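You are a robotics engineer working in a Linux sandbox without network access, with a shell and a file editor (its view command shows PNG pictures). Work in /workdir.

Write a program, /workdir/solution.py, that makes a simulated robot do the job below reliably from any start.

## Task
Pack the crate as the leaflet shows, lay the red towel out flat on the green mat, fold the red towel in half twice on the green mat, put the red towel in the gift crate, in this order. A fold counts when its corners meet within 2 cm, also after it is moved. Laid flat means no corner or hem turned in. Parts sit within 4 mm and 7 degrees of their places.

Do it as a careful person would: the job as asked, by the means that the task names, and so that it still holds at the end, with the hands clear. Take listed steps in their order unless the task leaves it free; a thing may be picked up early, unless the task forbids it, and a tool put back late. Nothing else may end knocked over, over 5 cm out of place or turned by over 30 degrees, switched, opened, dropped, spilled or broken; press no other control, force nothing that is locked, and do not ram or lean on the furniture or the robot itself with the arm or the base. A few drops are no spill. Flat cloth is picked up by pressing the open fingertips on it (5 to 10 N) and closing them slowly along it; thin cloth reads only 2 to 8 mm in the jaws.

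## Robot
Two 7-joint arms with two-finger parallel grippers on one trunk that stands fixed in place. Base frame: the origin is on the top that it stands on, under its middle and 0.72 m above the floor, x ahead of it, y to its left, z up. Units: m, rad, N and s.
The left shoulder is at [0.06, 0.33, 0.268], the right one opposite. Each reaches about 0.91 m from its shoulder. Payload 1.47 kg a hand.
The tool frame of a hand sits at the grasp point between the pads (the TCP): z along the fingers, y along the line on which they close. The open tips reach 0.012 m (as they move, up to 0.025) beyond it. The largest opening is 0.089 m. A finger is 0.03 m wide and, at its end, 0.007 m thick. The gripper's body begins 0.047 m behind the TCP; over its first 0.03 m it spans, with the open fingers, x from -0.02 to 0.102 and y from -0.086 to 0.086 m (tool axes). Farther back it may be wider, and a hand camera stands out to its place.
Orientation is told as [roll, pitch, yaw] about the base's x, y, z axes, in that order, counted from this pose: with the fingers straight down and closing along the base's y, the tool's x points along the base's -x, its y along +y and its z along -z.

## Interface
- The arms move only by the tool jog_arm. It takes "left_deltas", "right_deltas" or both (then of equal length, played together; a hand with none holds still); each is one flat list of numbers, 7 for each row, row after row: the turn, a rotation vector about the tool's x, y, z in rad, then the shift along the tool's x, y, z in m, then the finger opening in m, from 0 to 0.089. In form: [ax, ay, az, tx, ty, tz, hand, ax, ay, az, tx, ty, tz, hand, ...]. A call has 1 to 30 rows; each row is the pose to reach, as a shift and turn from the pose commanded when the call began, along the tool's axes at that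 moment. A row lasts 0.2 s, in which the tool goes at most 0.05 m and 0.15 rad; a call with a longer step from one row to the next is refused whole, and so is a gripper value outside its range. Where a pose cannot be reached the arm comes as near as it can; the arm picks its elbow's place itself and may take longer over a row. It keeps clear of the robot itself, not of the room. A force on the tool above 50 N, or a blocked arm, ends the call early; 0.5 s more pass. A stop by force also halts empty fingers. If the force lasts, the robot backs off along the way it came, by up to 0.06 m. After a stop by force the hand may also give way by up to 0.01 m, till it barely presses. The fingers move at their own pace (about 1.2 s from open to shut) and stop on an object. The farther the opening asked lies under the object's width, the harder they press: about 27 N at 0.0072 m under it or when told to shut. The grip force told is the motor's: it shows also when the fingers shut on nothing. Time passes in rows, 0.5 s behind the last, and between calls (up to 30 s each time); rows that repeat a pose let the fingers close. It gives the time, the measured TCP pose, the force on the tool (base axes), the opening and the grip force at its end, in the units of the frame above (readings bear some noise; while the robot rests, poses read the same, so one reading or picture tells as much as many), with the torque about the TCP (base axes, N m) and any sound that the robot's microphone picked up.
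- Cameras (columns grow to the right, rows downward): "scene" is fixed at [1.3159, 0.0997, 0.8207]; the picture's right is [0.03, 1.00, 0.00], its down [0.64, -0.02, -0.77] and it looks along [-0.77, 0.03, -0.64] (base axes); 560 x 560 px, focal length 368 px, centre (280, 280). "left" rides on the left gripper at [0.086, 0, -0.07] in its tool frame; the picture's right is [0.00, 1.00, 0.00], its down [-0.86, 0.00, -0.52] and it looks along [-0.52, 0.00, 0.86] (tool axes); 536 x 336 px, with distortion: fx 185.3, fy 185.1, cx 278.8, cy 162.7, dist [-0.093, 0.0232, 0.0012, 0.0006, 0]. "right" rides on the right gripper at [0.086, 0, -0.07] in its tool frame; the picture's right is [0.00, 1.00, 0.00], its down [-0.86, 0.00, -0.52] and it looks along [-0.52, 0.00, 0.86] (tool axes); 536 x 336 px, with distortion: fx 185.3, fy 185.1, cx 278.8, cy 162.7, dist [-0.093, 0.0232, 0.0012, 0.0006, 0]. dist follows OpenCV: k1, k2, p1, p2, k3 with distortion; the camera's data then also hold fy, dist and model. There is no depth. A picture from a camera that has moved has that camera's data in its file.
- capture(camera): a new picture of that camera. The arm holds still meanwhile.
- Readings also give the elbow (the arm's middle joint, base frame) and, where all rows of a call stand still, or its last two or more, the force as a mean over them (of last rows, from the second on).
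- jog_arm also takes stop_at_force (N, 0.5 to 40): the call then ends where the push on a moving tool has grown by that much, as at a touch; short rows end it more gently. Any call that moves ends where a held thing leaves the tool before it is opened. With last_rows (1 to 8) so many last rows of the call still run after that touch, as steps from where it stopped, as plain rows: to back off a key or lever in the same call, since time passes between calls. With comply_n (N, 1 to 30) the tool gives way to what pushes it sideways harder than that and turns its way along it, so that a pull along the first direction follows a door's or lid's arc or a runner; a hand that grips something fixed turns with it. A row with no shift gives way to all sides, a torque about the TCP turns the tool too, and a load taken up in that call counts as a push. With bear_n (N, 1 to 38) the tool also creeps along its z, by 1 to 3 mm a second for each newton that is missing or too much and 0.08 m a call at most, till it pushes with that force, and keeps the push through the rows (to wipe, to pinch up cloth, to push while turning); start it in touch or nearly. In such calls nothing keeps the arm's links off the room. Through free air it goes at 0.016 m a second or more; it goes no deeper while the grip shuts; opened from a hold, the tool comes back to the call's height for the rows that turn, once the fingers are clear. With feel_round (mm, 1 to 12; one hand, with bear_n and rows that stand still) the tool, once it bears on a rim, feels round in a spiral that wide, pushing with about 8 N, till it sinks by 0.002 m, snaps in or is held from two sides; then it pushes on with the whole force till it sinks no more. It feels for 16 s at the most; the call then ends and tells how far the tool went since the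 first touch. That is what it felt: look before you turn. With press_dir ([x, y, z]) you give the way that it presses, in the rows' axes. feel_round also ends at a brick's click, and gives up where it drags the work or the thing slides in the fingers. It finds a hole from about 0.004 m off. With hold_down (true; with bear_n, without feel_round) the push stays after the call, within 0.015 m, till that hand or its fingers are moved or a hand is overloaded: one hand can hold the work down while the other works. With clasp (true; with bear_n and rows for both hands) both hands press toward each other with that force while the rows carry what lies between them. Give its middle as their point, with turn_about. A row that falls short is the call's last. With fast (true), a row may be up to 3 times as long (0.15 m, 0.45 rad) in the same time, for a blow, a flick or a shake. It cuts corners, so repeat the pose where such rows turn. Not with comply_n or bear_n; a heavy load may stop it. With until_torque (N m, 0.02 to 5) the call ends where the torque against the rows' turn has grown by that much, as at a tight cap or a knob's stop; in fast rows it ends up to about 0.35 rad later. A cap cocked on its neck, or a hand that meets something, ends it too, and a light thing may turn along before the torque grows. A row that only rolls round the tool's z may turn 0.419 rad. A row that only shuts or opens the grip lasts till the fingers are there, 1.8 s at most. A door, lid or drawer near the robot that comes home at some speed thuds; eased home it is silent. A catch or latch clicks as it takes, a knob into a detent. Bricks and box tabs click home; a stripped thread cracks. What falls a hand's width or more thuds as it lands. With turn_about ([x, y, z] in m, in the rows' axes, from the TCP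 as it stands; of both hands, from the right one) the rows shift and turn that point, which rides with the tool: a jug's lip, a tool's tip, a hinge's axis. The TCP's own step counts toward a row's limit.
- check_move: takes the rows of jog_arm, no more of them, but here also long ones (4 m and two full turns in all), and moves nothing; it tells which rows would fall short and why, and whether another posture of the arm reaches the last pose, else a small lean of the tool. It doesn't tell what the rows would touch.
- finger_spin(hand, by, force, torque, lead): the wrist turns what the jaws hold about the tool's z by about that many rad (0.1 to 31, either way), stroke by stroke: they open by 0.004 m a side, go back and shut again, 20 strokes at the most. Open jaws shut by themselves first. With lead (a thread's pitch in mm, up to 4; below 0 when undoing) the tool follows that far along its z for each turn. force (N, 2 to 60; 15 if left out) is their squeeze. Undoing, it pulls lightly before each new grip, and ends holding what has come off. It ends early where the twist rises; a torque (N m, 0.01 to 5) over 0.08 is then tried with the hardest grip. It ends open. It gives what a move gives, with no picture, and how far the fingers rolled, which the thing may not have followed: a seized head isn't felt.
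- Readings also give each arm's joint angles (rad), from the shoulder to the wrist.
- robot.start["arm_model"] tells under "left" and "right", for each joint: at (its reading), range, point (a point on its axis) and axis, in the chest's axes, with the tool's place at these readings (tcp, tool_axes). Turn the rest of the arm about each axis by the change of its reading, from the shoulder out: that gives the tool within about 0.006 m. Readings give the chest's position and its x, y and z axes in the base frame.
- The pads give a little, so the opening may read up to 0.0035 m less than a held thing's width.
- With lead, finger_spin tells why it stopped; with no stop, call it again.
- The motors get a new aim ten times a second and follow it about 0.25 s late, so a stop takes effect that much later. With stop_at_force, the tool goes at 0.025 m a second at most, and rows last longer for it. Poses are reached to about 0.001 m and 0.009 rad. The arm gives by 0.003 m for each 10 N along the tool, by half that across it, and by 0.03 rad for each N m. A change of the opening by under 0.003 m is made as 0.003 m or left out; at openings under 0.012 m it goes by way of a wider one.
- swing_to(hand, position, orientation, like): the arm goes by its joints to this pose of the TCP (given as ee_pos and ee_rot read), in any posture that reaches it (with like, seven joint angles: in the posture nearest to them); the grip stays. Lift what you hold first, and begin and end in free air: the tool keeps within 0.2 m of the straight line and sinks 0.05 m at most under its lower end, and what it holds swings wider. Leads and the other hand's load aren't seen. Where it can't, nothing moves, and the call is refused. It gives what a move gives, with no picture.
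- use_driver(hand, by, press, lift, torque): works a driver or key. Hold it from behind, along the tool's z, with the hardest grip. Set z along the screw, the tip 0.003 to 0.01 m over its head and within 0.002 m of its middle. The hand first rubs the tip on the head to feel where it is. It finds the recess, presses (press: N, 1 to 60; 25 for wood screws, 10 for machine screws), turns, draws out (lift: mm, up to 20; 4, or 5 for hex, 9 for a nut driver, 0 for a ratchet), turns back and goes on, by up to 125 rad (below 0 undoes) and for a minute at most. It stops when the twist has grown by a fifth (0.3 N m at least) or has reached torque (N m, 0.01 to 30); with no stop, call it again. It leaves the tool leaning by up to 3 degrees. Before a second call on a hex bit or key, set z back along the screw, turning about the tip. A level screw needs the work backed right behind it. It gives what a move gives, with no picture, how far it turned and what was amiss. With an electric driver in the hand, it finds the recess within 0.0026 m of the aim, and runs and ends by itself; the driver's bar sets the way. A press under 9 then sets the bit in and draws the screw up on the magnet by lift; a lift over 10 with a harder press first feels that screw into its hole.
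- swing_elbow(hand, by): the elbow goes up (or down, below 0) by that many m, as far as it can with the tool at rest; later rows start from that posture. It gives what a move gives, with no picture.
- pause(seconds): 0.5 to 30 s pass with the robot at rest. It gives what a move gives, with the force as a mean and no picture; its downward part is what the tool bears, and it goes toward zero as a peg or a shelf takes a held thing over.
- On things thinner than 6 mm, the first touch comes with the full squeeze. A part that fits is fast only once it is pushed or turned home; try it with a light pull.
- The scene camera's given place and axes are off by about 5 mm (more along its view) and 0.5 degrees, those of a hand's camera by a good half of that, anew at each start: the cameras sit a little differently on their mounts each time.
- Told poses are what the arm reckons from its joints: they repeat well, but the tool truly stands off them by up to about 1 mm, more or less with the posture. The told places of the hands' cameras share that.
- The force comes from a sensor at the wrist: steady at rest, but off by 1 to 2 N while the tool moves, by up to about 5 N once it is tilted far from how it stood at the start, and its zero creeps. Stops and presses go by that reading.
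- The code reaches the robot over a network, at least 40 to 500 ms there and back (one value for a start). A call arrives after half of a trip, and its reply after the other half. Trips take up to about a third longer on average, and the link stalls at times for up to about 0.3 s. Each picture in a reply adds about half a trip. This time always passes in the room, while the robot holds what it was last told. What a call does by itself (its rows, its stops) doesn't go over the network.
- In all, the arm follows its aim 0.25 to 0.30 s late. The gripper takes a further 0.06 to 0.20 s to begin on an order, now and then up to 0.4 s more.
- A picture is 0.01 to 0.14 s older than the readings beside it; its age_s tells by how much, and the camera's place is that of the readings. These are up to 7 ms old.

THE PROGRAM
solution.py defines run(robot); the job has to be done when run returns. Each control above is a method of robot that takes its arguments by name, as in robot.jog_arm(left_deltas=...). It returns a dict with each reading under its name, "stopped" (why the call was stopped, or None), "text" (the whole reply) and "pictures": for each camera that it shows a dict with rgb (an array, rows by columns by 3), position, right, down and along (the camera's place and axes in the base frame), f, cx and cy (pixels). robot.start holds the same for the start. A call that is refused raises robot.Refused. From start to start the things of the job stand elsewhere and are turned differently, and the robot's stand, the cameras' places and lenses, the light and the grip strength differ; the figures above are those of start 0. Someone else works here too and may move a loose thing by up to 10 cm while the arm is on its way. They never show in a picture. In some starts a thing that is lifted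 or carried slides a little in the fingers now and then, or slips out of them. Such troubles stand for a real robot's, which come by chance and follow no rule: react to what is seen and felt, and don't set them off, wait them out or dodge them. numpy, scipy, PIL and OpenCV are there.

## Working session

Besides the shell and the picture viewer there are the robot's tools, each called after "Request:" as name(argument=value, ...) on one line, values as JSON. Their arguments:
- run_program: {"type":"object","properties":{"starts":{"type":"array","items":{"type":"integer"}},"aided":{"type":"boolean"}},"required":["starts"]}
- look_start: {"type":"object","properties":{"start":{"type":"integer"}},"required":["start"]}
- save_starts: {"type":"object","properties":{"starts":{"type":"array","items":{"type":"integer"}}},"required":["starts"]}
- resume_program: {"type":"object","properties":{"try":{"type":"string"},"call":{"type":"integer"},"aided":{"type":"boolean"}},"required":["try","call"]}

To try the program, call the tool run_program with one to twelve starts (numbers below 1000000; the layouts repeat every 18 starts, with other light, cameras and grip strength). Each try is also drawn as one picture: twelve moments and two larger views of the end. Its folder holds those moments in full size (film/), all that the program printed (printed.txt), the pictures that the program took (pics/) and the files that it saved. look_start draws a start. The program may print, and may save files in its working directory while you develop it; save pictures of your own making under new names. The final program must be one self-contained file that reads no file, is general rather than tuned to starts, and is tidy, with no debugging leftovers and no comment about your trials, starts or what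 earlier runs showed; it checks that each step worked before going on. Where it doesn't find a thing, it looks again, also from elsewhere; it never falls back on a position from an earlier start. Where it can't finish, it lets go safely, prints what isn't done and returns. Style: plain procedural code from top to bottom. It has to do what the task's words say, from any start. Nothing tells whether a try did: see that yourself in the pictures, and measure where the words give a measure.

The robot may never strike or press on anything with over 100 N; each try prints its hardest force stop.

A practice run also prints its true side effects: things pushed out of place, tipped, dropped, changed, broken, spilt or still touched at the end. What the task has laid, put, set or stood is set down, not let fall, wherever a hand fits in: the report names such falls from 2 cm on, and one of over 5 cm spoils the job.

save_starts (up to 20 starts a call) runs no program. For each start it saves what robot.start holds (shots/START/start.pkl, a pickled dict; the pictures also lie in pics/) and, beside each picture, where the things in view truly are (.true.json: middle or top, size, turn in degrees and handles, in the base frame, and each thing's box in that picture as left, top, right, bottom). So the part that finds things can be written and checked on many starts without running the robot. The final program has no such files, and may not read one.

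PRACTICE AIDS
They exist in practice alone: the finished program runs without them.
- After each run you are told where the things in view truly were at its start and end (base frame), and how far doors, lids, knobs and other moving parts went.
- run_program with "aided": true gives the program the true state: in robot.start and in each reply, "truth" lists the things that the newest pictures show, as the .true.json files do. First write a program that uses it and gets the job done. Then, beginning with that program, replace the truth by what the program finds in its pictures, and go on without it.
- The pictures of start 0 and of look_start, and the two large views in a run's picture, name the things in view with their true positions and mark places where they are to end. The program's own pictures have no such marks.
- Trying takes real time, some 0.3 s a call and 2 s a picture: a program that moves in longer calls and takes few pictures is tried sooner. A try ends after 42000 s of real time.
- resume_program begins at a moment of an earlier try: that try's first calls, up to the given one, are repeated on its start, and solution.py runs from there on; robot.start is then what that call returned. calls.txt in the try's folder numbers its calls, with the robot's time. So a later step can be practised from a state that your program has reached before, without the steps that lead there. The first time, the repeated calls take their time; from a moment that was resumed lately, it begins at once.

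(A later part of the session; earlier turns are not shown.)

```bash
cd /workdir && wc -l src/*.py && cat src/a_motion.py
```

```text
  288 src/a_motion.py
  221 src/b_vision.py
  240 src/c_things.py
  590 src/d_pack.py
  567 src/e_towel.py
  139 src/f_fold.py
 2045 total
"""Packs the gift crate, lays the towel flat, folds it twice and puts it into the crate."""
from itertools import product

import cv2
import numpy as np
from scipy import ndimage
from scipy.optimize import least_squares
from scipy.spatial.transform import Rotation
from scipy.special import expit

UP = np.array([0.0, 0.0, 1.0])
DOWN_POSE = np.diag([-1.0, 1.0, -1.0])      # tool axes at roll = pitch = yaw = 0
CAMERA_AT = np.array([0.086, 0.0, -0.07])   # hand camera, in the tool frame
HANDS = ("left", "right")
OTHER = {"left": "right", "right": "left"}
SHOULDER = {"left": np.array([0.06, 0.33, 0.268]), "right": np.array([0.06, -0.33, 0.268])}
JOINT_SENSE = {"left": -1, "right": 1}     # the arms mirror each other
OPEN = 0.089
WRIST = 0.247          # how far the wrist lies behind the grasp point
CARRY_HEIGHT = 0.19    # of a hand that takes a part over the others
SAFE_HEIGHT = 0.34     # of a hand that passes over the leaflet

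state = {}      # the robot, its last readings, the openings asked and what was found so far


class Trouble(Exception):
    """A step could not be finished."""


# ---------------------------------------------------------------- geometry

def turn(vector):
    return cv2.Rodrigues(np.asarray(vector, float))[0]


def turn_between(a, b):
    """Rotation vector, in base axes, that takes the axes a to the axes b."""
    return Rotation.from_matrix(b @ a.T).as_rotvec()


def along(angle):
    return np.array([np.cos(angle), np.sin(angle), 0.0])


def heading(vector):
    return np.arctan2(vector[1], vector[0])


def norm(vector):
    return float(np.linalg.norm(vector))


def unit(vector):
    return vector / max(norm(vector), 1e-9)


def wrap(angle, period=2 * np.pi):
    return (angle + period / 2) % period - period / 2


def at_height(point, z):
    return np.array([point[0], point[1], z])


def tool_axes(yaw, lean=(0, 0, 0)):
    """Fingers down at that yaw, then tipped toward the level vector lean by its length."""
    return turn(np.cross(lean, UP)) @ turn(yaw * UP) @ DOWN_POSE


def yaw_and_lean(axes):
    fingers = axes[:, 2]
    lean = unit(at_height(fingers, 0)) * np.arccos(np.clip(-fingers[2], -1, 1))
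    return heading(-(turn(np.cross(UP, lean)) @ axes)[:, 0]), lean


# ---------------------------------------------------------------- moving the arms

def pose(hand):
    now = state["now"]
    axes = Rotation.from_euler("xyz", now[hand + "_ee_rot"]).as_matrix() @ DOWN_POSE
    return np.array(now[hand + "_ee_pos"]), axes


def aim(hand):
    return state["aim"].get(hand) or pose(hand)


def opening(hand):
    return state["now"][hand + "_gripper_width"]


def grip_force(hand):
    return state["now"][hand + "_grip_force"]


def force(hand):
    return np.array(state["now"][hand + "_force"])


def wrench(hand):
    return np.array([state["now"][hand + "_force"], state["now"][hand + "_ft_torque"]])


def tip_length(width):
    """How far the fingertips reach beyond the grasp point at an opening."""
    return np.interp(width, [0.015, 0.03, 0.045, 0.06, 0.075, OPEN], [0.025, 0.0247, 0.0235, 0.0212, 0.0172, 0.012])


def bearing_of(hand, place):
    return heading(place[:2] - SHOULDER[hand][:2])


def distance_of(hand, place):
    return norm(place[:2] - SHOULDER[hand][:2])


def wrist_reach(hand, place, axes):
    return norm(place - WRIST * axes[:, 2] - SHOULDER[hand])


def cramped(hand, place, axes):
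    """Whether a pose brings the wrist so near the shoulder that the elbow has to swing down."""
    return wrist_reach(hand, place, axes) < 0.2


def deltas(hand, rows):
    """Rows of (place, axes, opening) in the form that the arm takes; turns may pass half a round."""
    (here, axes), flat, last = aim(hand), [], np.zeros(3)
    for place, row_axes, width in rows:
        twist = axes.T @ turn_between(axes, row_axes)
        last = min(twist, twist - 2 * np.pi * unit(twist), key=lambda other: norm(other - last))
        flat += [*last, *(axes.T @ (place - here)), width]
    return {hand + "_deltas": [float(value) for value in flat]}


def play(paths, **options):
    """Runs rows of (place, axes[, opening]) for one or both hands; tells whether it was stopped."""
    if any(cramped(hand, *row[:2]) and not cramped(hand, *aim(hand)) for hand in paths for row in paths[hand]):
        raise Trouble("a hand would come too near its own base")
    count = max(len(rows) for rows in paths.values())
    for first in range(0, count, 30):
        orders = {}
        for hand, rows in paths.items():
            part = []
            for row in (rows + rows[-1:] * count)[first:min(first + 30, count)]:
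                if len(row) > 2:
                    state["asked"][hand] = row[2]
                part.append((*row[:2], state["asked"][hand]))
            orders.update(deltas(hand, part))
            state["aim"][hand] = part[-1][:2]
        state["now"] = state["robot"].jog_arm(**orders, **options)
        for hand in paths:
            follow_aim(hand, bool(state["now"]["stopped"] or "bear_n" in options))
        if state["now"]["stopped"] or "out of reach" in state["now"]["text"]:
            return True
    return False


def follow_aim(hand, lost):
    """Keeps track of the commanded pose, which the readings only show in coarse steps."""
    (place, axes), (true_place, true_axes) = aim(hand), pose(hand)
    shift, twist = true_place - place, turn_between(axes, true_axes)
    lost = lost or norm(shift) > 0.01 or norm(twist) > 0.06
    share = 1.0 if lost else 0.2 if norm(force(hand)) < 1.5 else 0.0
    state["aim"][hand] = place + share * shift, turn(share * twist) @ axes


def line(start, end, step=0.04, count=None):
    shift, twist = end[0] - start[0], turn_between(start[1], end[1])
    count = count or int(max(norm(shift) / step, norm(twist) / 0.13)) + 1
    return [(start[0] + shift * k / count, turn(twist * k / count) @ start[1])
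            for k in range(1, count + 1)]


def polar(hand, place, axes):
    """A pose about the shoulder. The yaw is counted so that the last joint never meets its stop."""
    out = place - SHOULDER[hand]
    bearing = heading(out)
    yaw, lean = yaw_and_lean(axes)
    return np.r_[norm(out[:2]), bearing, place[2], (yaw - bearing) % (2 * np.pi),
                 (turn(-bearing * UP) @ lean)[:2]]


def arc(hand, start, end, straight=False):
    """Rows that lead round the arm's own base; with straight, they leave the line only where the base is near."""
    a, b = polar(hand, *start), polar(hand, *end)
    wrist = np.pi - JOINT_SENSE[hand] * state["now"][hand + "_joint angles"][6]
    a[3] = wrist + wrap(a[3] - wrist)
    for count in range(1, 300):
        rows = []
        for k in range(count + 1):
            reach, bearing, z, yaw, lean_x, lean_y = a + (b - a) * k / count
            if straight:
                chord = start[0] + (end[0] - start[0]) * k / count
                reach, bearing = max(distance_of(hand, chord), min(reach, 0.28)), bearing_of(hand, chord)
            rows.append((at_height(SHOULDER[hand] + reach * along(bearing), z),
                         tool_axes(yaw + bearing, turn(bearing * UP) @ [lean_x, lean_y, 0])))
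        if all(norm(q[0] - p[0]) < 0.04 and norm(turn_between(p[1], q[1])) < 0.13
               for p, q in zip(rows, rows[1:])):
            return rows[1:]


def move(hand, place, axes=None, width=None, step=0.04, **options):
    if width is not None:
        state["asked"][hand] = width
    start = aim(hand)
    return play({hand: line(start, (place, start[1] if axes is None else axes), step)}, **options)


def raised(hand, place, axes, height):
    """A pose at that height at least; it is drawn toward the base if the arm would else be stretched."""
    high, most = at_height(place, max(height, place[2])), max(0.66, wrist_reach(hand, place, axes))
    while wrist_reach(hand, high, axes) > most and distance_of(hand, high) > 0.3:
        high = high - 0.01 * along(bearing_of(hand, place))
    return high, axes


def travel(hand, place, axes, height=None, width=None):
    """Up to a clear height, round the base, and down to the place. A part is carried over the table."""
    if width is not None:
        state["asked"][hand] = width
    mend_posture(hand)
    start = aim(hand)
    if height is None:
        height = max(CARRY_HEIGHT, start[0][2])
    lifted, above = raised(hand, *start, height), raised(hand, place, axes, height)
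    rows = line(start, lifted) if height > start[0][2] + 0.002 else []
    rows += arc(hand, lifted, above, straight=bool(state["places"]) and grip_force(hand) > 5)
    rows += line(above, (place, axes)) if above[0][2] > place[2] + 0.002 else []
    if play({hand: rows}):
        raise Trouble(state["now"]["stopped"] or f"the {hand} arm does not reach that far")
    raise_elbow(hand)


def descend(hand, z, touch, step=0.005):
    """Straight down to z, or till the push has grown by touch; tells whether it met something."""
    place, axes = aim(hand)
    touched = move(hand, at_height(place, z), step=step, stop_at_force=touch)
    if touched:
        place, axes = line((place, axes), pose(hand), count=2)[0]
        state["aim"][hand] = at_height(place, pose(hand)[0][2]), axes
    return touched


def rise(hand, z):
    move(hand, at_height(aim(hand)[0], max(z, aim(hand)[0][2])))


def set_fingers(hand, width):
    play({hand: [(*aim(hand), width)]})


def can_reach(hand, place, axes):
    rows = arc(hand, aim(hand), (at_height(place, max(place[2], 0.15)), axes))
    rows = rows[::-1][::len(rows) // 10 + 1][::-1] + [(place, axes)]
    orders = deltas(hand, [(*row, state["asked"][hand]) for row in rows])
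    return "short" not in state["robot"].check_move(**orders)["text"]


def wrist_turn(hand, place, yaw):
    """How far a yaw at that place turns the wrist from the middle of its range."""
    return abs(wrap(yaw - bearing_of(hand, place) - np.pi))


def raise_elbow(hand):
    """Brings an elbow that has swung out sideways back over the line from shoulder to wrist."""
    place, axes = pose(hand)
    sideways = np.cross(UP, unit(at_height(place - WRIST * axes[:, 2] - SHOULDER[hand], 0)))
    if abs((np.array(state["now"][hand + "_elbow"]) - SHOULDER[hand]) @ sideways) > 0.06:
        state["now"] = state["robot"].swing_elbow(hand=hand, by=0.3)
        follow_aim(hand, True)


def mend_posture(hand):
    """Turns back an upper arm that has swung round its shoulder: from there the elbow would sink."""
    if abs(state["now"][hand + "_joint angles"][2]) < np.pi / 2:
        return
    out = at_height(aim(hand)[0] - SHOULDER[hand], 0)
    rise(hand, 0.2)
    move(hand, aim(hand)[0] + max(0.0, 0.34 - norm(out)) * unit(out))
    now, joints = state["now"], state["now"][hand + "_joint angles"]
    like = [float(JOINT_SENSE[hand] * heading(out)), 0.0, 0.0, joints[3], 0.0, joints[5], joints[6]]
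    try:
        state["now"] = state["robot"].swing_to(hand=hand, position=list(now[hand + "_ee_pos"]),
                                               orientation=list(now[hand + "_ee_rot"]), like=like)
    except state["robot"].Refused:
        return
    follow_aim(hand, True)
```

```bash
cd /workdir && cat src/d_pack.py
```

```text
# ---------------------------------------------------------------- looking round

BEARINGS = {"left": (-0.7, 2.2), "right": (-0.9, 1.2)}      # within which a hand looks out over the table


def look_along(hand, bearings):
    """Pictures from high up, leaning outward at these bearings from the hand's base."""
    pictures = []
    for bearing in np.clip(bearings, *BEARINGS[hand]):
        place = at_height(SHOULDER[hand] + 0.4 * along(bearing), SAFE_HEIGHT)
        travel(hand, place, tool_axes(bearing + np.pi, 0.6 * along(bearing)), SAFE_HEIGHT)
        pictures.append(look(hand))
    return pictures


def park(hand):
    bearing = np.radians(75 if hand == "left" else -15)
    place = at_height(SHOULDER[hand] + 0.33 * along(bearing), SAFE_HEIGHT)
    if norm(aim(hand)[0] - place) > 0.01:
        travel(hand, place, tool_axes(bearing + np.pi), SAFE_HEIGHT)


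def stand_by(hand):
    """Waits beside the mat, past the leaflet, from where the hand can go down on a straight way."""
    bearing = bearing_of(hand, state["mat"]) + (0.4 if hand == "left" else -0.4)
    place = at_height(SHOULDER[hand] + 0.5 * along(bearing), SAFE_HEIGHT)
    travel(hand, place, tool_axes(bearing + np.pi), min(aim(hand)[0][2] + 0.1, SAFE_HEIGHT))


def views_round(hand, place, z):
    """Pictures of a place from its four sides, as far as the arm reaches them."""
    yaws = sorted(place[2] + np.pi / 2 * np.arange(4), key=lambda yaw: (yaw - bearing_of(hand, place)) % (2 * np.pi))
    pictures = []
    for yaw, eye_z, aside in zip(yaws, z + np.array([0.0, 0.03, -0.02, 0.01]), (0.05, -0.05, 0.05, -0.05)):
        view = viewpoint(at_height(place, eye_z) + aside * along(yaw + np.pi / 2), yaw, 0.35)
        if wrist_turn(hand, view[0], yaw) < 2.7 and can_reach(hand, *view):
            travel(hand, *view)
            pictures.append(look(hand))
    if not pictures:
        raise Trouble(f"the {hand} hand cannot look at the place")
    return pictures


def views_over(hand, place):
    """Pictures from right over a place, with the camera on four sides of it."""
    bearing, distance, pictures = bearing_of(hand, place), distance_of(hand, place), []
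    over = at_height(SHOULDER[hand] + np.clip(distance, 0.26, 0.63) * along(bearing), 0.16)
    lean = np.clip(3 * (distance - 0.63), 0, 0.4) * along(bearing)
    for aside in np.array([-2.2, -0.75, 0.75, 2.2]) * (1 if polar(hand, *aim(hand))[3] < np.pi else -1):
        travel(hand, over, tool_axes(bearing + np.pi + aside, lean), 0.0 if pictures else None, OPEN)
        pictures.append(look(hand))
    return pictures


def find(what, spot, pictures, hand="left", bearing=0.6):
    """Spots a thing in the pictures; till it shows, adds more of them from other places."""
    for asides in ([], [-0.35, 0.0, 0.35], [0.9, 0.55, -0.55, -0.9]):
        pictures += look_along(hand, bearing + np.array(asides))
        place = spot(pictures) if pictures else None
        if place is not None:
            return place
    raise Trouble(f"the {what} was not found")


def survey(start):
    """Looks over the table with both hands, finds the mat and the crate, and gives the pictures."""
    pictures = [prepared(start["pictures"][hand], hand) for hand in HANDS] + look_along("right", [0.35])
    park("right")
    pictures += look_along("left", [-0.52, 0.26, 1.05, 1.83])
    mat = find("green mat", spot_mat, pictures)
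    mat[2] += np.pi * (along(mat[2] - np.pi / 2)[:2] @ mat[:2] < 0)
    state["mat"] = mat
    pictures = balance_colours(pictures)
    measure_crate(find("crate", spot_crate, pictures), calibrate=True)
    state["mat"] = fit([picture for picture in pictures if picture["hand"] == "left"],
                       mat_outline(), "green", mat, (4, 2.5))[0]
    note("mat", state["mat"])
    return pictures


def measure_crate(guess, calibrate=False):
    """Finds which way round the crate stands; with calibrate also, on its edges, how the left camera sits."""
    outline = crate_outline()
    for z in (0.25, 0.28):
        pictures = views_round("left", guess, z)
        guesses = [shifted(guess, 0, y, yaw) for yaw in (0, np.pi) for y in (-0.012, 0, 0.012)]
        place = best_fit(pictures[:1], outline, "wood", guesses, (9, 5, 3, 2))[0]
        place = fit(pictures, outline, "wood", place, (9, 7))[0]
        place = fit(pictures, outline, "wood", place, (8, 6, 4), calibrate=calibrate)[0]
        place = best_fit(pictures, outline, "wood", [place, shifted(place, 0, 0, np.pi)], (2, 1.5))[0]
        place, share = fit(pictures, outline, "wood", place, (3, 2, 1.5), calibrate=calibrate)
        note("crate", place, round(share, 2), state["mount"]["left"] * 1e3, len(pictures))
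        if share > (0.8 if calibrate else 0.5):
            state["crate"] = place
            return
        state["mount"]["left"] *= not calibrate
    raise Trouble("the crate could not be measured")


def follow_crate():
    """Measures the crate from where the left hand is; if it has been moved, finds it again from above."""
    picture = look("left")
    place, share = fit([picture], crate_outline(), "wood", state["crate"], (7, 5, 3, 2, 1.5))
    note("crate", place * 1e3, round(share, 2))
    if share > 0.5:
        state["crate"] = place
        return picture
    measure_crate(find("crate", spot_crate, [], bearing=bearing_of("left", state["crate"])))
    return None


def look_at_crate(view, height=None):
    """Goes to the pose that view gives for the crate as it stands, and measures the crate from there."""
    for _ in range(3):
        travel("left", *view(), height)
        if follow_crate():
            return
    raise Trouble("the crate was lost from sight")


def place_in_crate(name):
    return shifted(state["crate"], *PLACES[name])


# ---------------------------------------------------------------- holding parts

GRIP_DEPTH = 0.002      # of the grasp point under a board's top edge
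TIN_GRIP_DEPTH = 0.004


def holds_part(hand, width):
    return grip_force(hand) > 5 and abs(opening(hand) - width + 0.001) < 0.0028


def grip_part(hand, name, width):
    set_fingers(hand, max(width - 0.008, 0.0))
    if not holds_part(hand, width):
        raise Trouble(f"the fingers missed the {name}")


def release(hand):
    """Opens the fingers so little that a board cannot fall over between them, and draws them back."""
    set_fingers(hand, min(opening(hand) + 0.009, OPEN))
    move(hand, aim(hand)[0] - 0.07 * aim(hand)[1][:, 2], step=0.02)


def leaning(yaw, lean):
    """Fingers down, tipped toward the camera's side, so that the hand's body stays high."""
    return tool_axes(yaw, -lean * along(yaw))


def upright_pose(hand, name, place, z, lean):
    """A pose over a place, square to it, with the lean that keeps a held part upright."""
    yaws = place[2] + np.pi * np.arange(0, 2, 0.5 if name in TINS else 1)
    for yaw in sorted(yaws, key=lambda yaw: wrist_turn(hand, place, yaw)):
        low = at_height(place, 0.06), leaning(yaw, lean)
        if not cramped(hand, *low) and can_reach(hand, *low):
            return at_height(place, z), low[1]
    raise Trouble(f"the {hand} hand cannot set the {name} down there")


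def stand(hand, name, place, floor, lean=0.0, height=None):
    """Lowers a held part onto a level top."""
    travel(hand, *upright_pose(hand, name, place, floor + SIZES[name][2] + 0.028, lean), height)
    descend(hand, floor + 0.025, 3.0, step=0.002)


def stand_aside(hand, name, lean=0.0):
    """Leaves a held part on the near edge of the mat, where both hands reach it; gives that place."""
    place = np.r_[on_mat(-0.1, -0.14)[:2], state["mat"][2]]
    park(OTHER[hand])
    stand(hand, name, place, MAT_TOP, lean)
    release(hand)
    note("stood", part(name))
    return place


# ---------------------------------------------------------------- boards

PLAY = 0.00075          # of a board in its slot, to each side
NOTCH_LEVEL = 0.028     # of a short divider's foot where its notch meets the long divider


def refine_board(pictures, name, guess):
    guesses = [shifted(guess, x, 0) for x in (0, -0.01, 0.01)]
    outline = part_outline(name, state["feet"][name])
    place, share = best_fit(pictures, outline, PART_COLOURS[name], guesses, (7, 4, 2.5, 1.5))
    note(name, place, round(share, 2))
    return place


def measure_boards(hand, rack):
    """Looks at the rack from close by. A short divider's yaw points to its notch."""
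    pictures = views_round(hand, rack, 0.26)
    long = find("long divider", lambda views: spot_rack(views, (rack, 0.25)), pictures, hand, bearing_of(hand, rack))[1]
    long = refine_board(pictures, "long divider", long)
    if hand == "right":
        long = fit(pictures, part_outline("long divider", RACK_TOP), "blue", long, (6, 4, 2.5, 1.5), calibrate=True)[0]
        note("right mount", long, state["mount"][hand] * 1e3)
    shorts = [refine_board(pictures, "first short divider", place)
              for place in spot_boards(pictures, "first short divider", (rack, 0.25), [long[2]], 2)]
    if len(shorts) < 2:
        raise Trouble("the short dividers were not found")
    ends = [np.array([[at_height(shifted(place, x, 0), z) for z in (0.012, 0.018, 0.024)] for place in shorts])
            for x in (0.034, -0.034)]
    ahead, behind = (sum(sample(contrast(picture, "yellow"), project(picture, points)).sum() for picture in pictures)
                     for points in ends)
    note("notch", ahead, behind)
    shorts = [shifted(place, 0, 0, np.pi * (ahead > behind)) for place in shorts]
    greeting = refine_board(pictures, "greeting board", shifted(np.mean(shorts, 0), 0.11, 0, np.pi / 2))
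    state["places"].update(zip(BOARDS, (long, *shorts, greeting)))


def grip_pose(place, z, flip=0.0):
    return at_height(place, z), tool_axes(place[2] + flip)


def take_board(hand, name, goal):
    """Takes a board by its top edge; gives by how much the hand's yaw must differ from the goal's."""
    place, foot = state["places"][name], state["feet"][name]
    flips = [(a, b) for a in (0, np.pi) for b in (0, np.pi) if a == b or "short" not in name]
    flip, goal_flip = min(flips, key=lambda pair: max(wrist_turn(hand, spot, spot[2] + half_turn)
                                                      for spot, half_turn in zip((place, goal), pair)))
    top = foot + SIZES[name][2]
    travel(hand, *grip_pose(place, top + 0.045, flip), width=0.025)
    place, share = fit([look(hand)], part_outline(name, foot), edge_colour(name), place, (3, 2, 1.5))
    note(name, place, round(share, 2))
    if share < 0.45:
        raise Trouble(f"the {name} is not where it was")
    move(hand, *grip_pose(place, top + 0.03, flip))
    if descend(hand, top - GRIP_DEPTH, 4.0):
        raise Trouble(f"the fingers met something at the {name}")
    grip_part(hand, name, BOARD_THICKNESS)
    return goal_flip


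def passing(name, gaps, softness):
    """The chance of each end to pass, for a board that is off by (along, across, skew).

    A short divider's front end passes where its notch fits over the long divider.
    """
    def within(gap):
        return expit((PLAY - gap) / softness)

    ahead, across, skew = np.moveaxis(gaps, -1, 0)
    front = within(abs(ahead)) if "short" in name else within(ahead) * within(abs(across + skew))
    return np.stack([within(-ahead) * within(abs(across - skew)), front], -1)


def push_to(z, unloaded):
    """The force and torque on the left hand when it is sent a little under z."""
    move("left", at_height(aim("left")[0], z - 0.0013), step=0.0015)
    return wrench("left") - unloaded


def slide_in(name, flip, doubt):
    """Lowers a held board into its slots. Each end that catches tells where they are not.

    Gives up where the board catches at a height that shows it to have slid or tipped in the fingers.
    """
    _, length, height = BOARDS[name]
    place, foot = place_in_crate(name), height - GRIP_DEPTH
    slots = doubt * state["chance"].normal(size=(500, 3)) * [1.3, 1, 2.4 * length]
    chances, belief = passing(name, slots[:, None] - slots, 0.0003), np.ones(len(slots))
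    suits = chances[..., 0] * (chances[..., 1] + 0.5 * ("short" in name))
    z = aim("left")[0][2] - 0.003
    for _ in range(14):
        x, y, skew = slots[np.argmax(suits @ belief)]
        play({"left": [(at_height(aim("left")[0], z + 0.003), aim("left")[1]),
                       grip_pose(shifted(place, x, y, 2 * skew / length), z + 0.003, flip)]})
        unloaded = wrench("left")
        push, torque = push_to(z, unloaded)
        if push[2] < 1.2:
            descend("left", SEATS[name] + foot - 0.004, 1.8, step=0.0012)
            z = pose("left")[0][2]
            if z - foot < SEATS[name] + 0.011:
                note("IN", name, round(z - foot, 4), np.array([x, y, skew]) * 1e3)
                return True
            push, torque = push_to(z, unloaded)
        tcp, axes = pose("left")
        off, push, torque = np.array([tcp + foot * axes[:, 2] - at_height(place, 0), push, torque]) @ turn(place[2] * UP)
        off[2] = wrap(yaw_and_lean(axes)[0] - place[2], np.pi) * length / 2
        note("foot", round(z - foot, 4), off * 1e3, round(push[2], 1), round(torque[1], 2))
        if push[2] < 1.0:
            continue
        back, front = passing(name, off - slots, 0.00015).T
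        if "short" in name and abs(z - foot - NOTCH_LEVEL - 0.003) < 0.007:
            belief *= (0.05 + back) * (1 - 0.95 * front)
        elif not -0.0035 < z - foot - RIM < (0.004 if "long" in name else 0.01):
            break
        elif "short" in name:
            belief *= 1 - 0.95 * back
        else:
            contact = -(torque[1] + foot * push[0]) / push[2] / length
            belief *= (1 - 0.95 * back * (contact < 0.27)) * (1 - 0.95 * front * (contact > -0.27))
    return False


def put_board(name, flip):
    """Sets a board into its slots. If it does not go in, it is stood on the crate's floor for a new grip."""
    below = SIZES[name][2] - GRIP_DEPTH
    z, height = DIVIDER_TOP + 0.022 + below, None
    for doubt in (0.0007, 0.0009, 0.0011, 0.0013):
        look_at_crate(lambda: grip_pose(place_in_crate(name), z, flip), height)
        note("hold", part(name), pose("left")[0])
        if slide_in(name, flip, doubt):
            break
        height = z
        stand("left", name, shifted(state["crate"], 0, 0.04, 0.45), FLOOR, height=height)
        set_fingers("left", 0.012)
        move("left", at_height(aim("left")[0], FLOOR + below))
        grip_part("left", name, BOARD_THICKNESS)
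        note("regripped", part(name))
    else:
        raise Trouble(f"the {name} did not go in")
    release("left")
    outline = part_outline(name, SEATS[name])
    seen, share = fit([look("left")], outline[outline[:, 0, 2] > RIM], edge_colour(name), place_in_crate(name))
    note("check", name, (seen - place_in_crate(name)) * 1e3, round(share, 2), part(name))
    if share < 0.5 or norm((seen - place_in_crate(name))[:2]) > 0.008:
        raise Trouble(f"the {name} does not stand in its place")


# ---------------------------------------------------------------- tins

def tin_grip(hand, name):
    """A yaw and lean that reach a tin and keep the open fingers off its neighbours."""
    place = at_height(state["places"][name], state["feet"][name] + TINS[name][1] - TIN_GRIP_DEPTH)
    others = [at_height(other, place[2]) for key, other in state["places"].items() if key != name]

    def cost(grip):
        tips = [place + side * 0.05 * along(grip[0] + np.pi / 2) for side in (-1, 1)]
        room = min([0.075] + [norm(tip - other) for tip in tips for other in others])
        return grip[1] + 0.1 * wrist_turn(hand, place, grip[0]) - 40 * room

    grips = [(bearing_of(hand, place) + np.pi + aside, lean) for aside in np.radians(np.arange(-90, 91, 15))
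             for lean in (0.0, 0.2, 0.4, 0.6) if distance_of(hand, place) < 0.7 + 0.27 * lean * np.cos(aside)]
    for yaw, lean in sorted(grips, key=cost)[:12]:
        if can_reach(hand, place, leaning(yaw, lean)):
            return yaw, lean
    raise Trouble(f"the {name} is out of reach")


def refine_tin(pictures, name, guess, foot):
    """Where a tin stands near a guess, by the rim of its lid, and how clearly that rim shows there."""
    spokes = np.array([along(angle) for angle in 2 * HALF_TURN])
    for reach, cell in ((0.036, 0.0015), (0.002, 0.00025)):
        middles = grid(guess, reach, cell).reshape(-1, 1, 3) + (foot + SIZES[name][2]) * UP
        shown, seen = 0.0, 2.0
        for picture in pictures:
            layers = np.dstack([picture["rgb"], picture["free"], coloured(picture, PART_COLOURS[name])])
            lid, inner, outer = (sample(layers, project(picture, middles + (TIN_WIDTH / 2 + gap) * spokes))
                                 for gap in (-0.004, -0.0012, 0.0012))
            step = np.linalg.norm(ndimage.uniform_filter1d((inner - outer)[..., :3], 5, axis=1, mode="wrap"), axis=-1)
            shown = shown + (step / (step + 8) * outer[..., 3]).sum(1) * np.minimum(2 * lid[..., 4].mean(1), 1)
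            seen = seen + outer[..., 3].sum(1)
        guess = middles[np.argmax(shown / seen), 0, :2]
    return guess, np.max(shown / seen)


def take_tin(hand, name):
    """Takes a tin near its top; gives the lean of the hand."""
    yaw, lean = tin_grip(hand, name)
    axes, place, foot = leaning(yaw, lean), state["places"][name], state["feet"][name]
    top = foot + SIZES[name][2]
    travel(hand, at_height(place, top) - 0.07 * axes[:, 2], axes, width=OPEN)
    place, share = refine_tin([look(hand)], name, place, foot)
    note(name, place, round(share, 2), round(yaw, 2), lean, part(name))
    if share < 0.55:
        raise Trouble(f"the {name} is not where it was")
    grip = at_height(place, top - TIN_GRIP_DEPTH)
    move(hand, grip - 0.04 * axes[:, 2], width=0.075)
    if move(hand, grip, step=0.005, stop_at_force=3.0):
        if norm(pose(hand)[0] - grip) > 0.01:
            raise Trouble(f"the fingers met something at the {name}")
        rise(hand, aim(hand)[0][2] + 0.006)
    grip_part(hand, name, TIN_WIDTH)
    return lean


def put_tin(name, lean):
    """Sets a tin into its cell; if it does not stand in the middle, takes it by its top and shifts it."""
    z = FLOOR + SIZES[name][2] - TIN_GRIP_DEPTH
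    look_at_crate(lambda: upright_pose("left", name, place_in_crate(name), z + 0.075, lean))
    move("left", at_height(place_in_crate(name), z + 0.068))
    descend("left", z - 0.004, 3.0, step=0.003)
    note(name, "down", round(pose("left")[0][2] - z, 4))
    if pose("left")[0][2] > z + 0.025:
        raise Trouble(f"the {name} did not go into its cell")
    for _ in range(3):
        set_fingers("left", TIN_WIDTH + 0.006)
        move("left", at_height(aim("left")[0], z + 0.07), step=0.02)
        picture = follow_crate() or look("left")
        goal = place_in_crate(name)
        seen, share = refine_tin([picture], name, goal, FLOOR)
        note("check", name, (seen - goal[:2]) * 1e3, round(share, 2), part(name))
        if share < 0.4:
            break
        if norm(seen - goal[:2]) < 0.0028:
            return
        move("left", at_height(seen, z + 0.04), width=0.066)
        descend("left", DIVIDER_TOP + 0.025 + 0.015 * lean, 3.0, step=0.003)
        grip_part("left", name, TIN_WIDTH)
        move("left", at_height(goal, aim("left")[0][2] + 0.002), step=0.002)
        descend("left", aim("left")[0][2] - 0.004, 3.0, step=0.001)
    raise Trouble(f"the {name} does not stand in its place")


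# ---------------------------------------------------------------- a part that has been moved or has fallen

def hand_for(name, place):
    """The left hand packs; the right one fetches what is too far from it."""
    too_far = distance_of("left", place) > max(0.8 if name in TINS else 0.69, distance_of("right", place))
    return "right" if too_far else "left"


def locate(name, last_seen):
    """Looks for a part round the place where it was last; gives its middle and its axes."""
    twins = [other for other in SIZES if other != name and PART_COLOURS[other] == PART_COLOURS[name]]
    around = last_seen
    for number in range(6):
        hand = hand_for(name, around)
        park(OTHER[hand])
        pictures = views_over(hand, around)
        for picture, twin in product(pictures, twins):
            picture["free"] &= ~pixels_of(picture, part_outline(twin, state["feet"][twin]), state["places"][twin])
        score, middle, axes = spot_pose(pictures, name, around, 0.3 if name in TINS else 0.16)
        note("located", middle, axes[2], part(name))
        if score > 0.4 and norm((middle - around)[:2]) < 0.08:
            return middle, right_way_round(pictures, name, middle, axes)
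        around = middle if score > 0.3 and number % 2 == 0 else last_seen + 0.1 * along(2.1 * number)
    raise Trouble(f"the {name} was not found")


def in_frame(frame, place, axes):
    return frame[0] + frame[1] @ place, frame[1] @ axes


def grips_from_above(name, up):
    """The width to grip, and the grips in a part's own frame, when its axis up points upward.

    A board that lies flat is taken by its edges. A part that does not stand keeps its top free.
    """
    size, flat = SIZES[name], up[1] != 0
    across = np.eye(3)[1 if not flat else 2 if name in DIVIDERS else 0]
    depth = 0.0065 if flat else 0.04 if name in TINS and up[0] else 0.027
    asides = [(0.017 - size[2] / 2) * (1 - up[2]) * UP]
    if across[2]:
        asides = [side * x * along(0) for side in (1, -1) for x in ([0.022, 0.05, 0.085] if "long" in name else [0.022])]
    back = size @ abs(up) / 2 - depth + tip_length(size @ across)
    return size @ across, [(aside + back * up, np.c_[np.cross(up, side * across), side * across, -up])
                           for aside in asides for side in (1, -1)]


def meetings(giver, name, grip):
    """The poses of both hands, leaning toward each other, in which the other one takes a part by its top."""
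    up = -grip[1][:, 2]
    top = np.array([np.sign(grip[0][0]) * min(abs(grip[0][0]) - 0.047, 0) * abs(up[1]), 0, SIZES[name][2] / 2 - GRIP_DEPTH])
    for slant, yaw in product((0.0, 0.3, 0.6, 0.9), (0.0, np.pi)):
        toward = JOINT_SENSE[giver] * way(np.cos(slant), np.sin(slant))
        a, b = unit(UP - toward), unit(UP + toward)
        frame = on_mat(-0.08, 0, 0.15), np.c_[a, b, np.cross(a, b)] @ [up, UP, np.cross(up, UP)]
        if tool_axes(yaw)[:, 0] @ up < 0.5:
            yield [(giver, *in_frame(frame, *grip)), (OTHER[giver], *in_frame(frame, top, tool_axes(yaw)))]


def strain(hand, place, axes):
    """Grows as a pose takes the wrist toward its stop, or the arm toward the ends of its reach."""
    wrist = place - WRIST * axes[:, 2]
    return (wrist_turn(hand, wrist, yaw_and_lean(axes)[0]) / 2.6) ** 6 + ((wrist_reach(hand, place, axes) - 0.45) / 0.23) ** 6


def times_tried(place):
    return sum(norm((place - tried)[:2]) < 0.015 for tried in state["tried"])


def pick_up(hand, name, frame):
    """Picks up a part that leans or lies; gives the hand that holds it by its top in the end."""
    index = np.argmax([*abs(frame[1][2, :2]), frame[1][2, 2]])
    width, grips = grips_from_above(name, np.sign(frame[1][2, index]) * np.eye(3)[index])
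    plans = [[(hand, *in_frame(frame, *grip)), *meeting]
             for grip in grips for meeting in ([[]] if index == 2 else meetings(hand, name, grip))]
    plans.sort(key=lambda plan: sum(strain(*step) for step in plan) + 3 * times_tried(plan[0][1]))
    plan = next((plan for plan in plans[:10] if all(can_reach(*step) for step in plan)), None)
    if plan is None:
        raise Trouble(f"the {name} lies out of reach")
    _, place, axes = plan[0]
    note("plan", index, [(mm(step[1]), round(strain(*step), 2)) for step in plan])
    state["tried"].append(place)
    growth = (tip_length(width) - tip_length(width + 0.014) + 0.0003) * axes[:, 2]
    travel(hand, place - 0.04 * axes[:, 2], axes, width=width + 0.014)
    move(hand, place + growth, step=0.002, stop_at_force=3.0)
    note("short by", (place + growth - pose(hand)[0]) @ axes[:, 2], part(name))
    if (place + growth - pose(hand)[0]) @ axes[:, 2] > (0.006 if index == 1 else 0.012):
        raise Trouble(f"the fingers met something at the {name}")
    move(hand, aim(hand)[0] - growth)
    grip_part(hand, name, width)
    return hand if index == 2 else hand_over(name, *plan[1:])


def hand_over(name, giving, taking):
    taker, place, axes = taking
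    travel(*giving)
    stand_by(taker)
    travel(taker, place - 0.07 * axes[:, 2], axes, 0.0, SIZES[name][1] + 0.024)
    move(taker, place, step=0.005, stop_at_force=5.0)
    note("meeting", part(name), pose(taker)[0] - place)
    if norm(pose(taker)[0] - place) > 0.01:
        raise Trouble(f"the {name} could not be handed over")
    grip_part(taker, name, SIZES[name][1])
    release(OTHER[taker])
    return taker


def free_hands(name):
    """Draws the hands back after a trouble, sets down what they hold, and tells where the part was last."""
    busy = sorted(HANDS, key=lambda hand: aim(hand)[0][2])
    last_seen = aim(busy[0])[0]
    holder = next((hand for hand in busy if any(holds_part(hand, width) for width in SIZES[name])), None)
    for hand in busy:
        if hand != holder and aim(hand)[0][2] < SAFE_HEIGHT - 0.05:
            release(hand)
    if holder is None:
        return last_seen
    lean = norm(yaw_and_lean(aim(holder)[1])[1])
    return stand_aside(holder, name, lean if name in TINS and lean < 0.7 else 0.0)


def find_standing(name, last_seen):
    """Finds a part anew and, if it does not stand upright, stands it up."""
    for _ in range(3):
        frame = middle, axes = locate(name, last_seen)
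        if axes[2, 2] > 0.996:
            state["places"][name] = np.r_[middle[:2], heading(axes[:, 0])]
            state["feet"][name] = middle[2] - SIZES[name][2] / 2
            return
        last_seen = stand_aside(pick_up(hand_for(name, middle), name, frame), name)
    raise Trouble(f"the {name} could not be stood up")


# ---------------------------------------------------------------- packing the crate

def pack_part(name):
    place, goal = state["places"][name], place_in_crate(name)
    if norm(np.r_[(place - goal)[:2], state["feet"][name] - SEATS[name]]) < 0.003:
        return
    if hand_for(name, place) == "right":
        park("left")
        if name in BOARDS:
            take_board("right", name, state["mat"])
        find_standing(name, stand_aside("right", name, take_tin("right", name) if name in TINS else 0.0))
    park("right")
    if name in BOARDS:
        put_board(name, take_board("left", name, goal))
    else:
        put_tin(name, take_tin("left", name))


def pack_with_retries(name, last_seen=None):
    for tries_left in range(9, -1, -1):
        try:
            if last_seen is not None:
                find_standing(name, last_seen)
            pack_part(name)
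            break
        except Trouble as trouble:
            note("TROUBLE", trouble)
            last_seen = free_hands(name)
            if not tries_left:
                raise
            print("Once more:", trouble)
    state["places"][name], state["feet"][name] = place_in_crate(name), SEATS[name]
    state["tried"] = []


def find_parts(pictures):
    rack = find("rack with the dividers", spot_rack, pictures)[0]
    state["feet"] = {name: RACK_TOP if name in BOARDS else 0.0 for name in PLACES}
    for tin in TINS:
        state["places"][tin] = find(tin, lambda views: spot_tin(views, tin, (rack, 0.33)), pictures)
        note("found", tin, state["places"][tin])
    measure_boards(hand_for("long divider", rack), rack)


def pack_crate(pictures):
    """Puts the parts into the crate in the leaflet's order."""
    find_parts(pictures)
    for name in PLACES:
        pack_with_retries(name)
    state["places"] = {}
```

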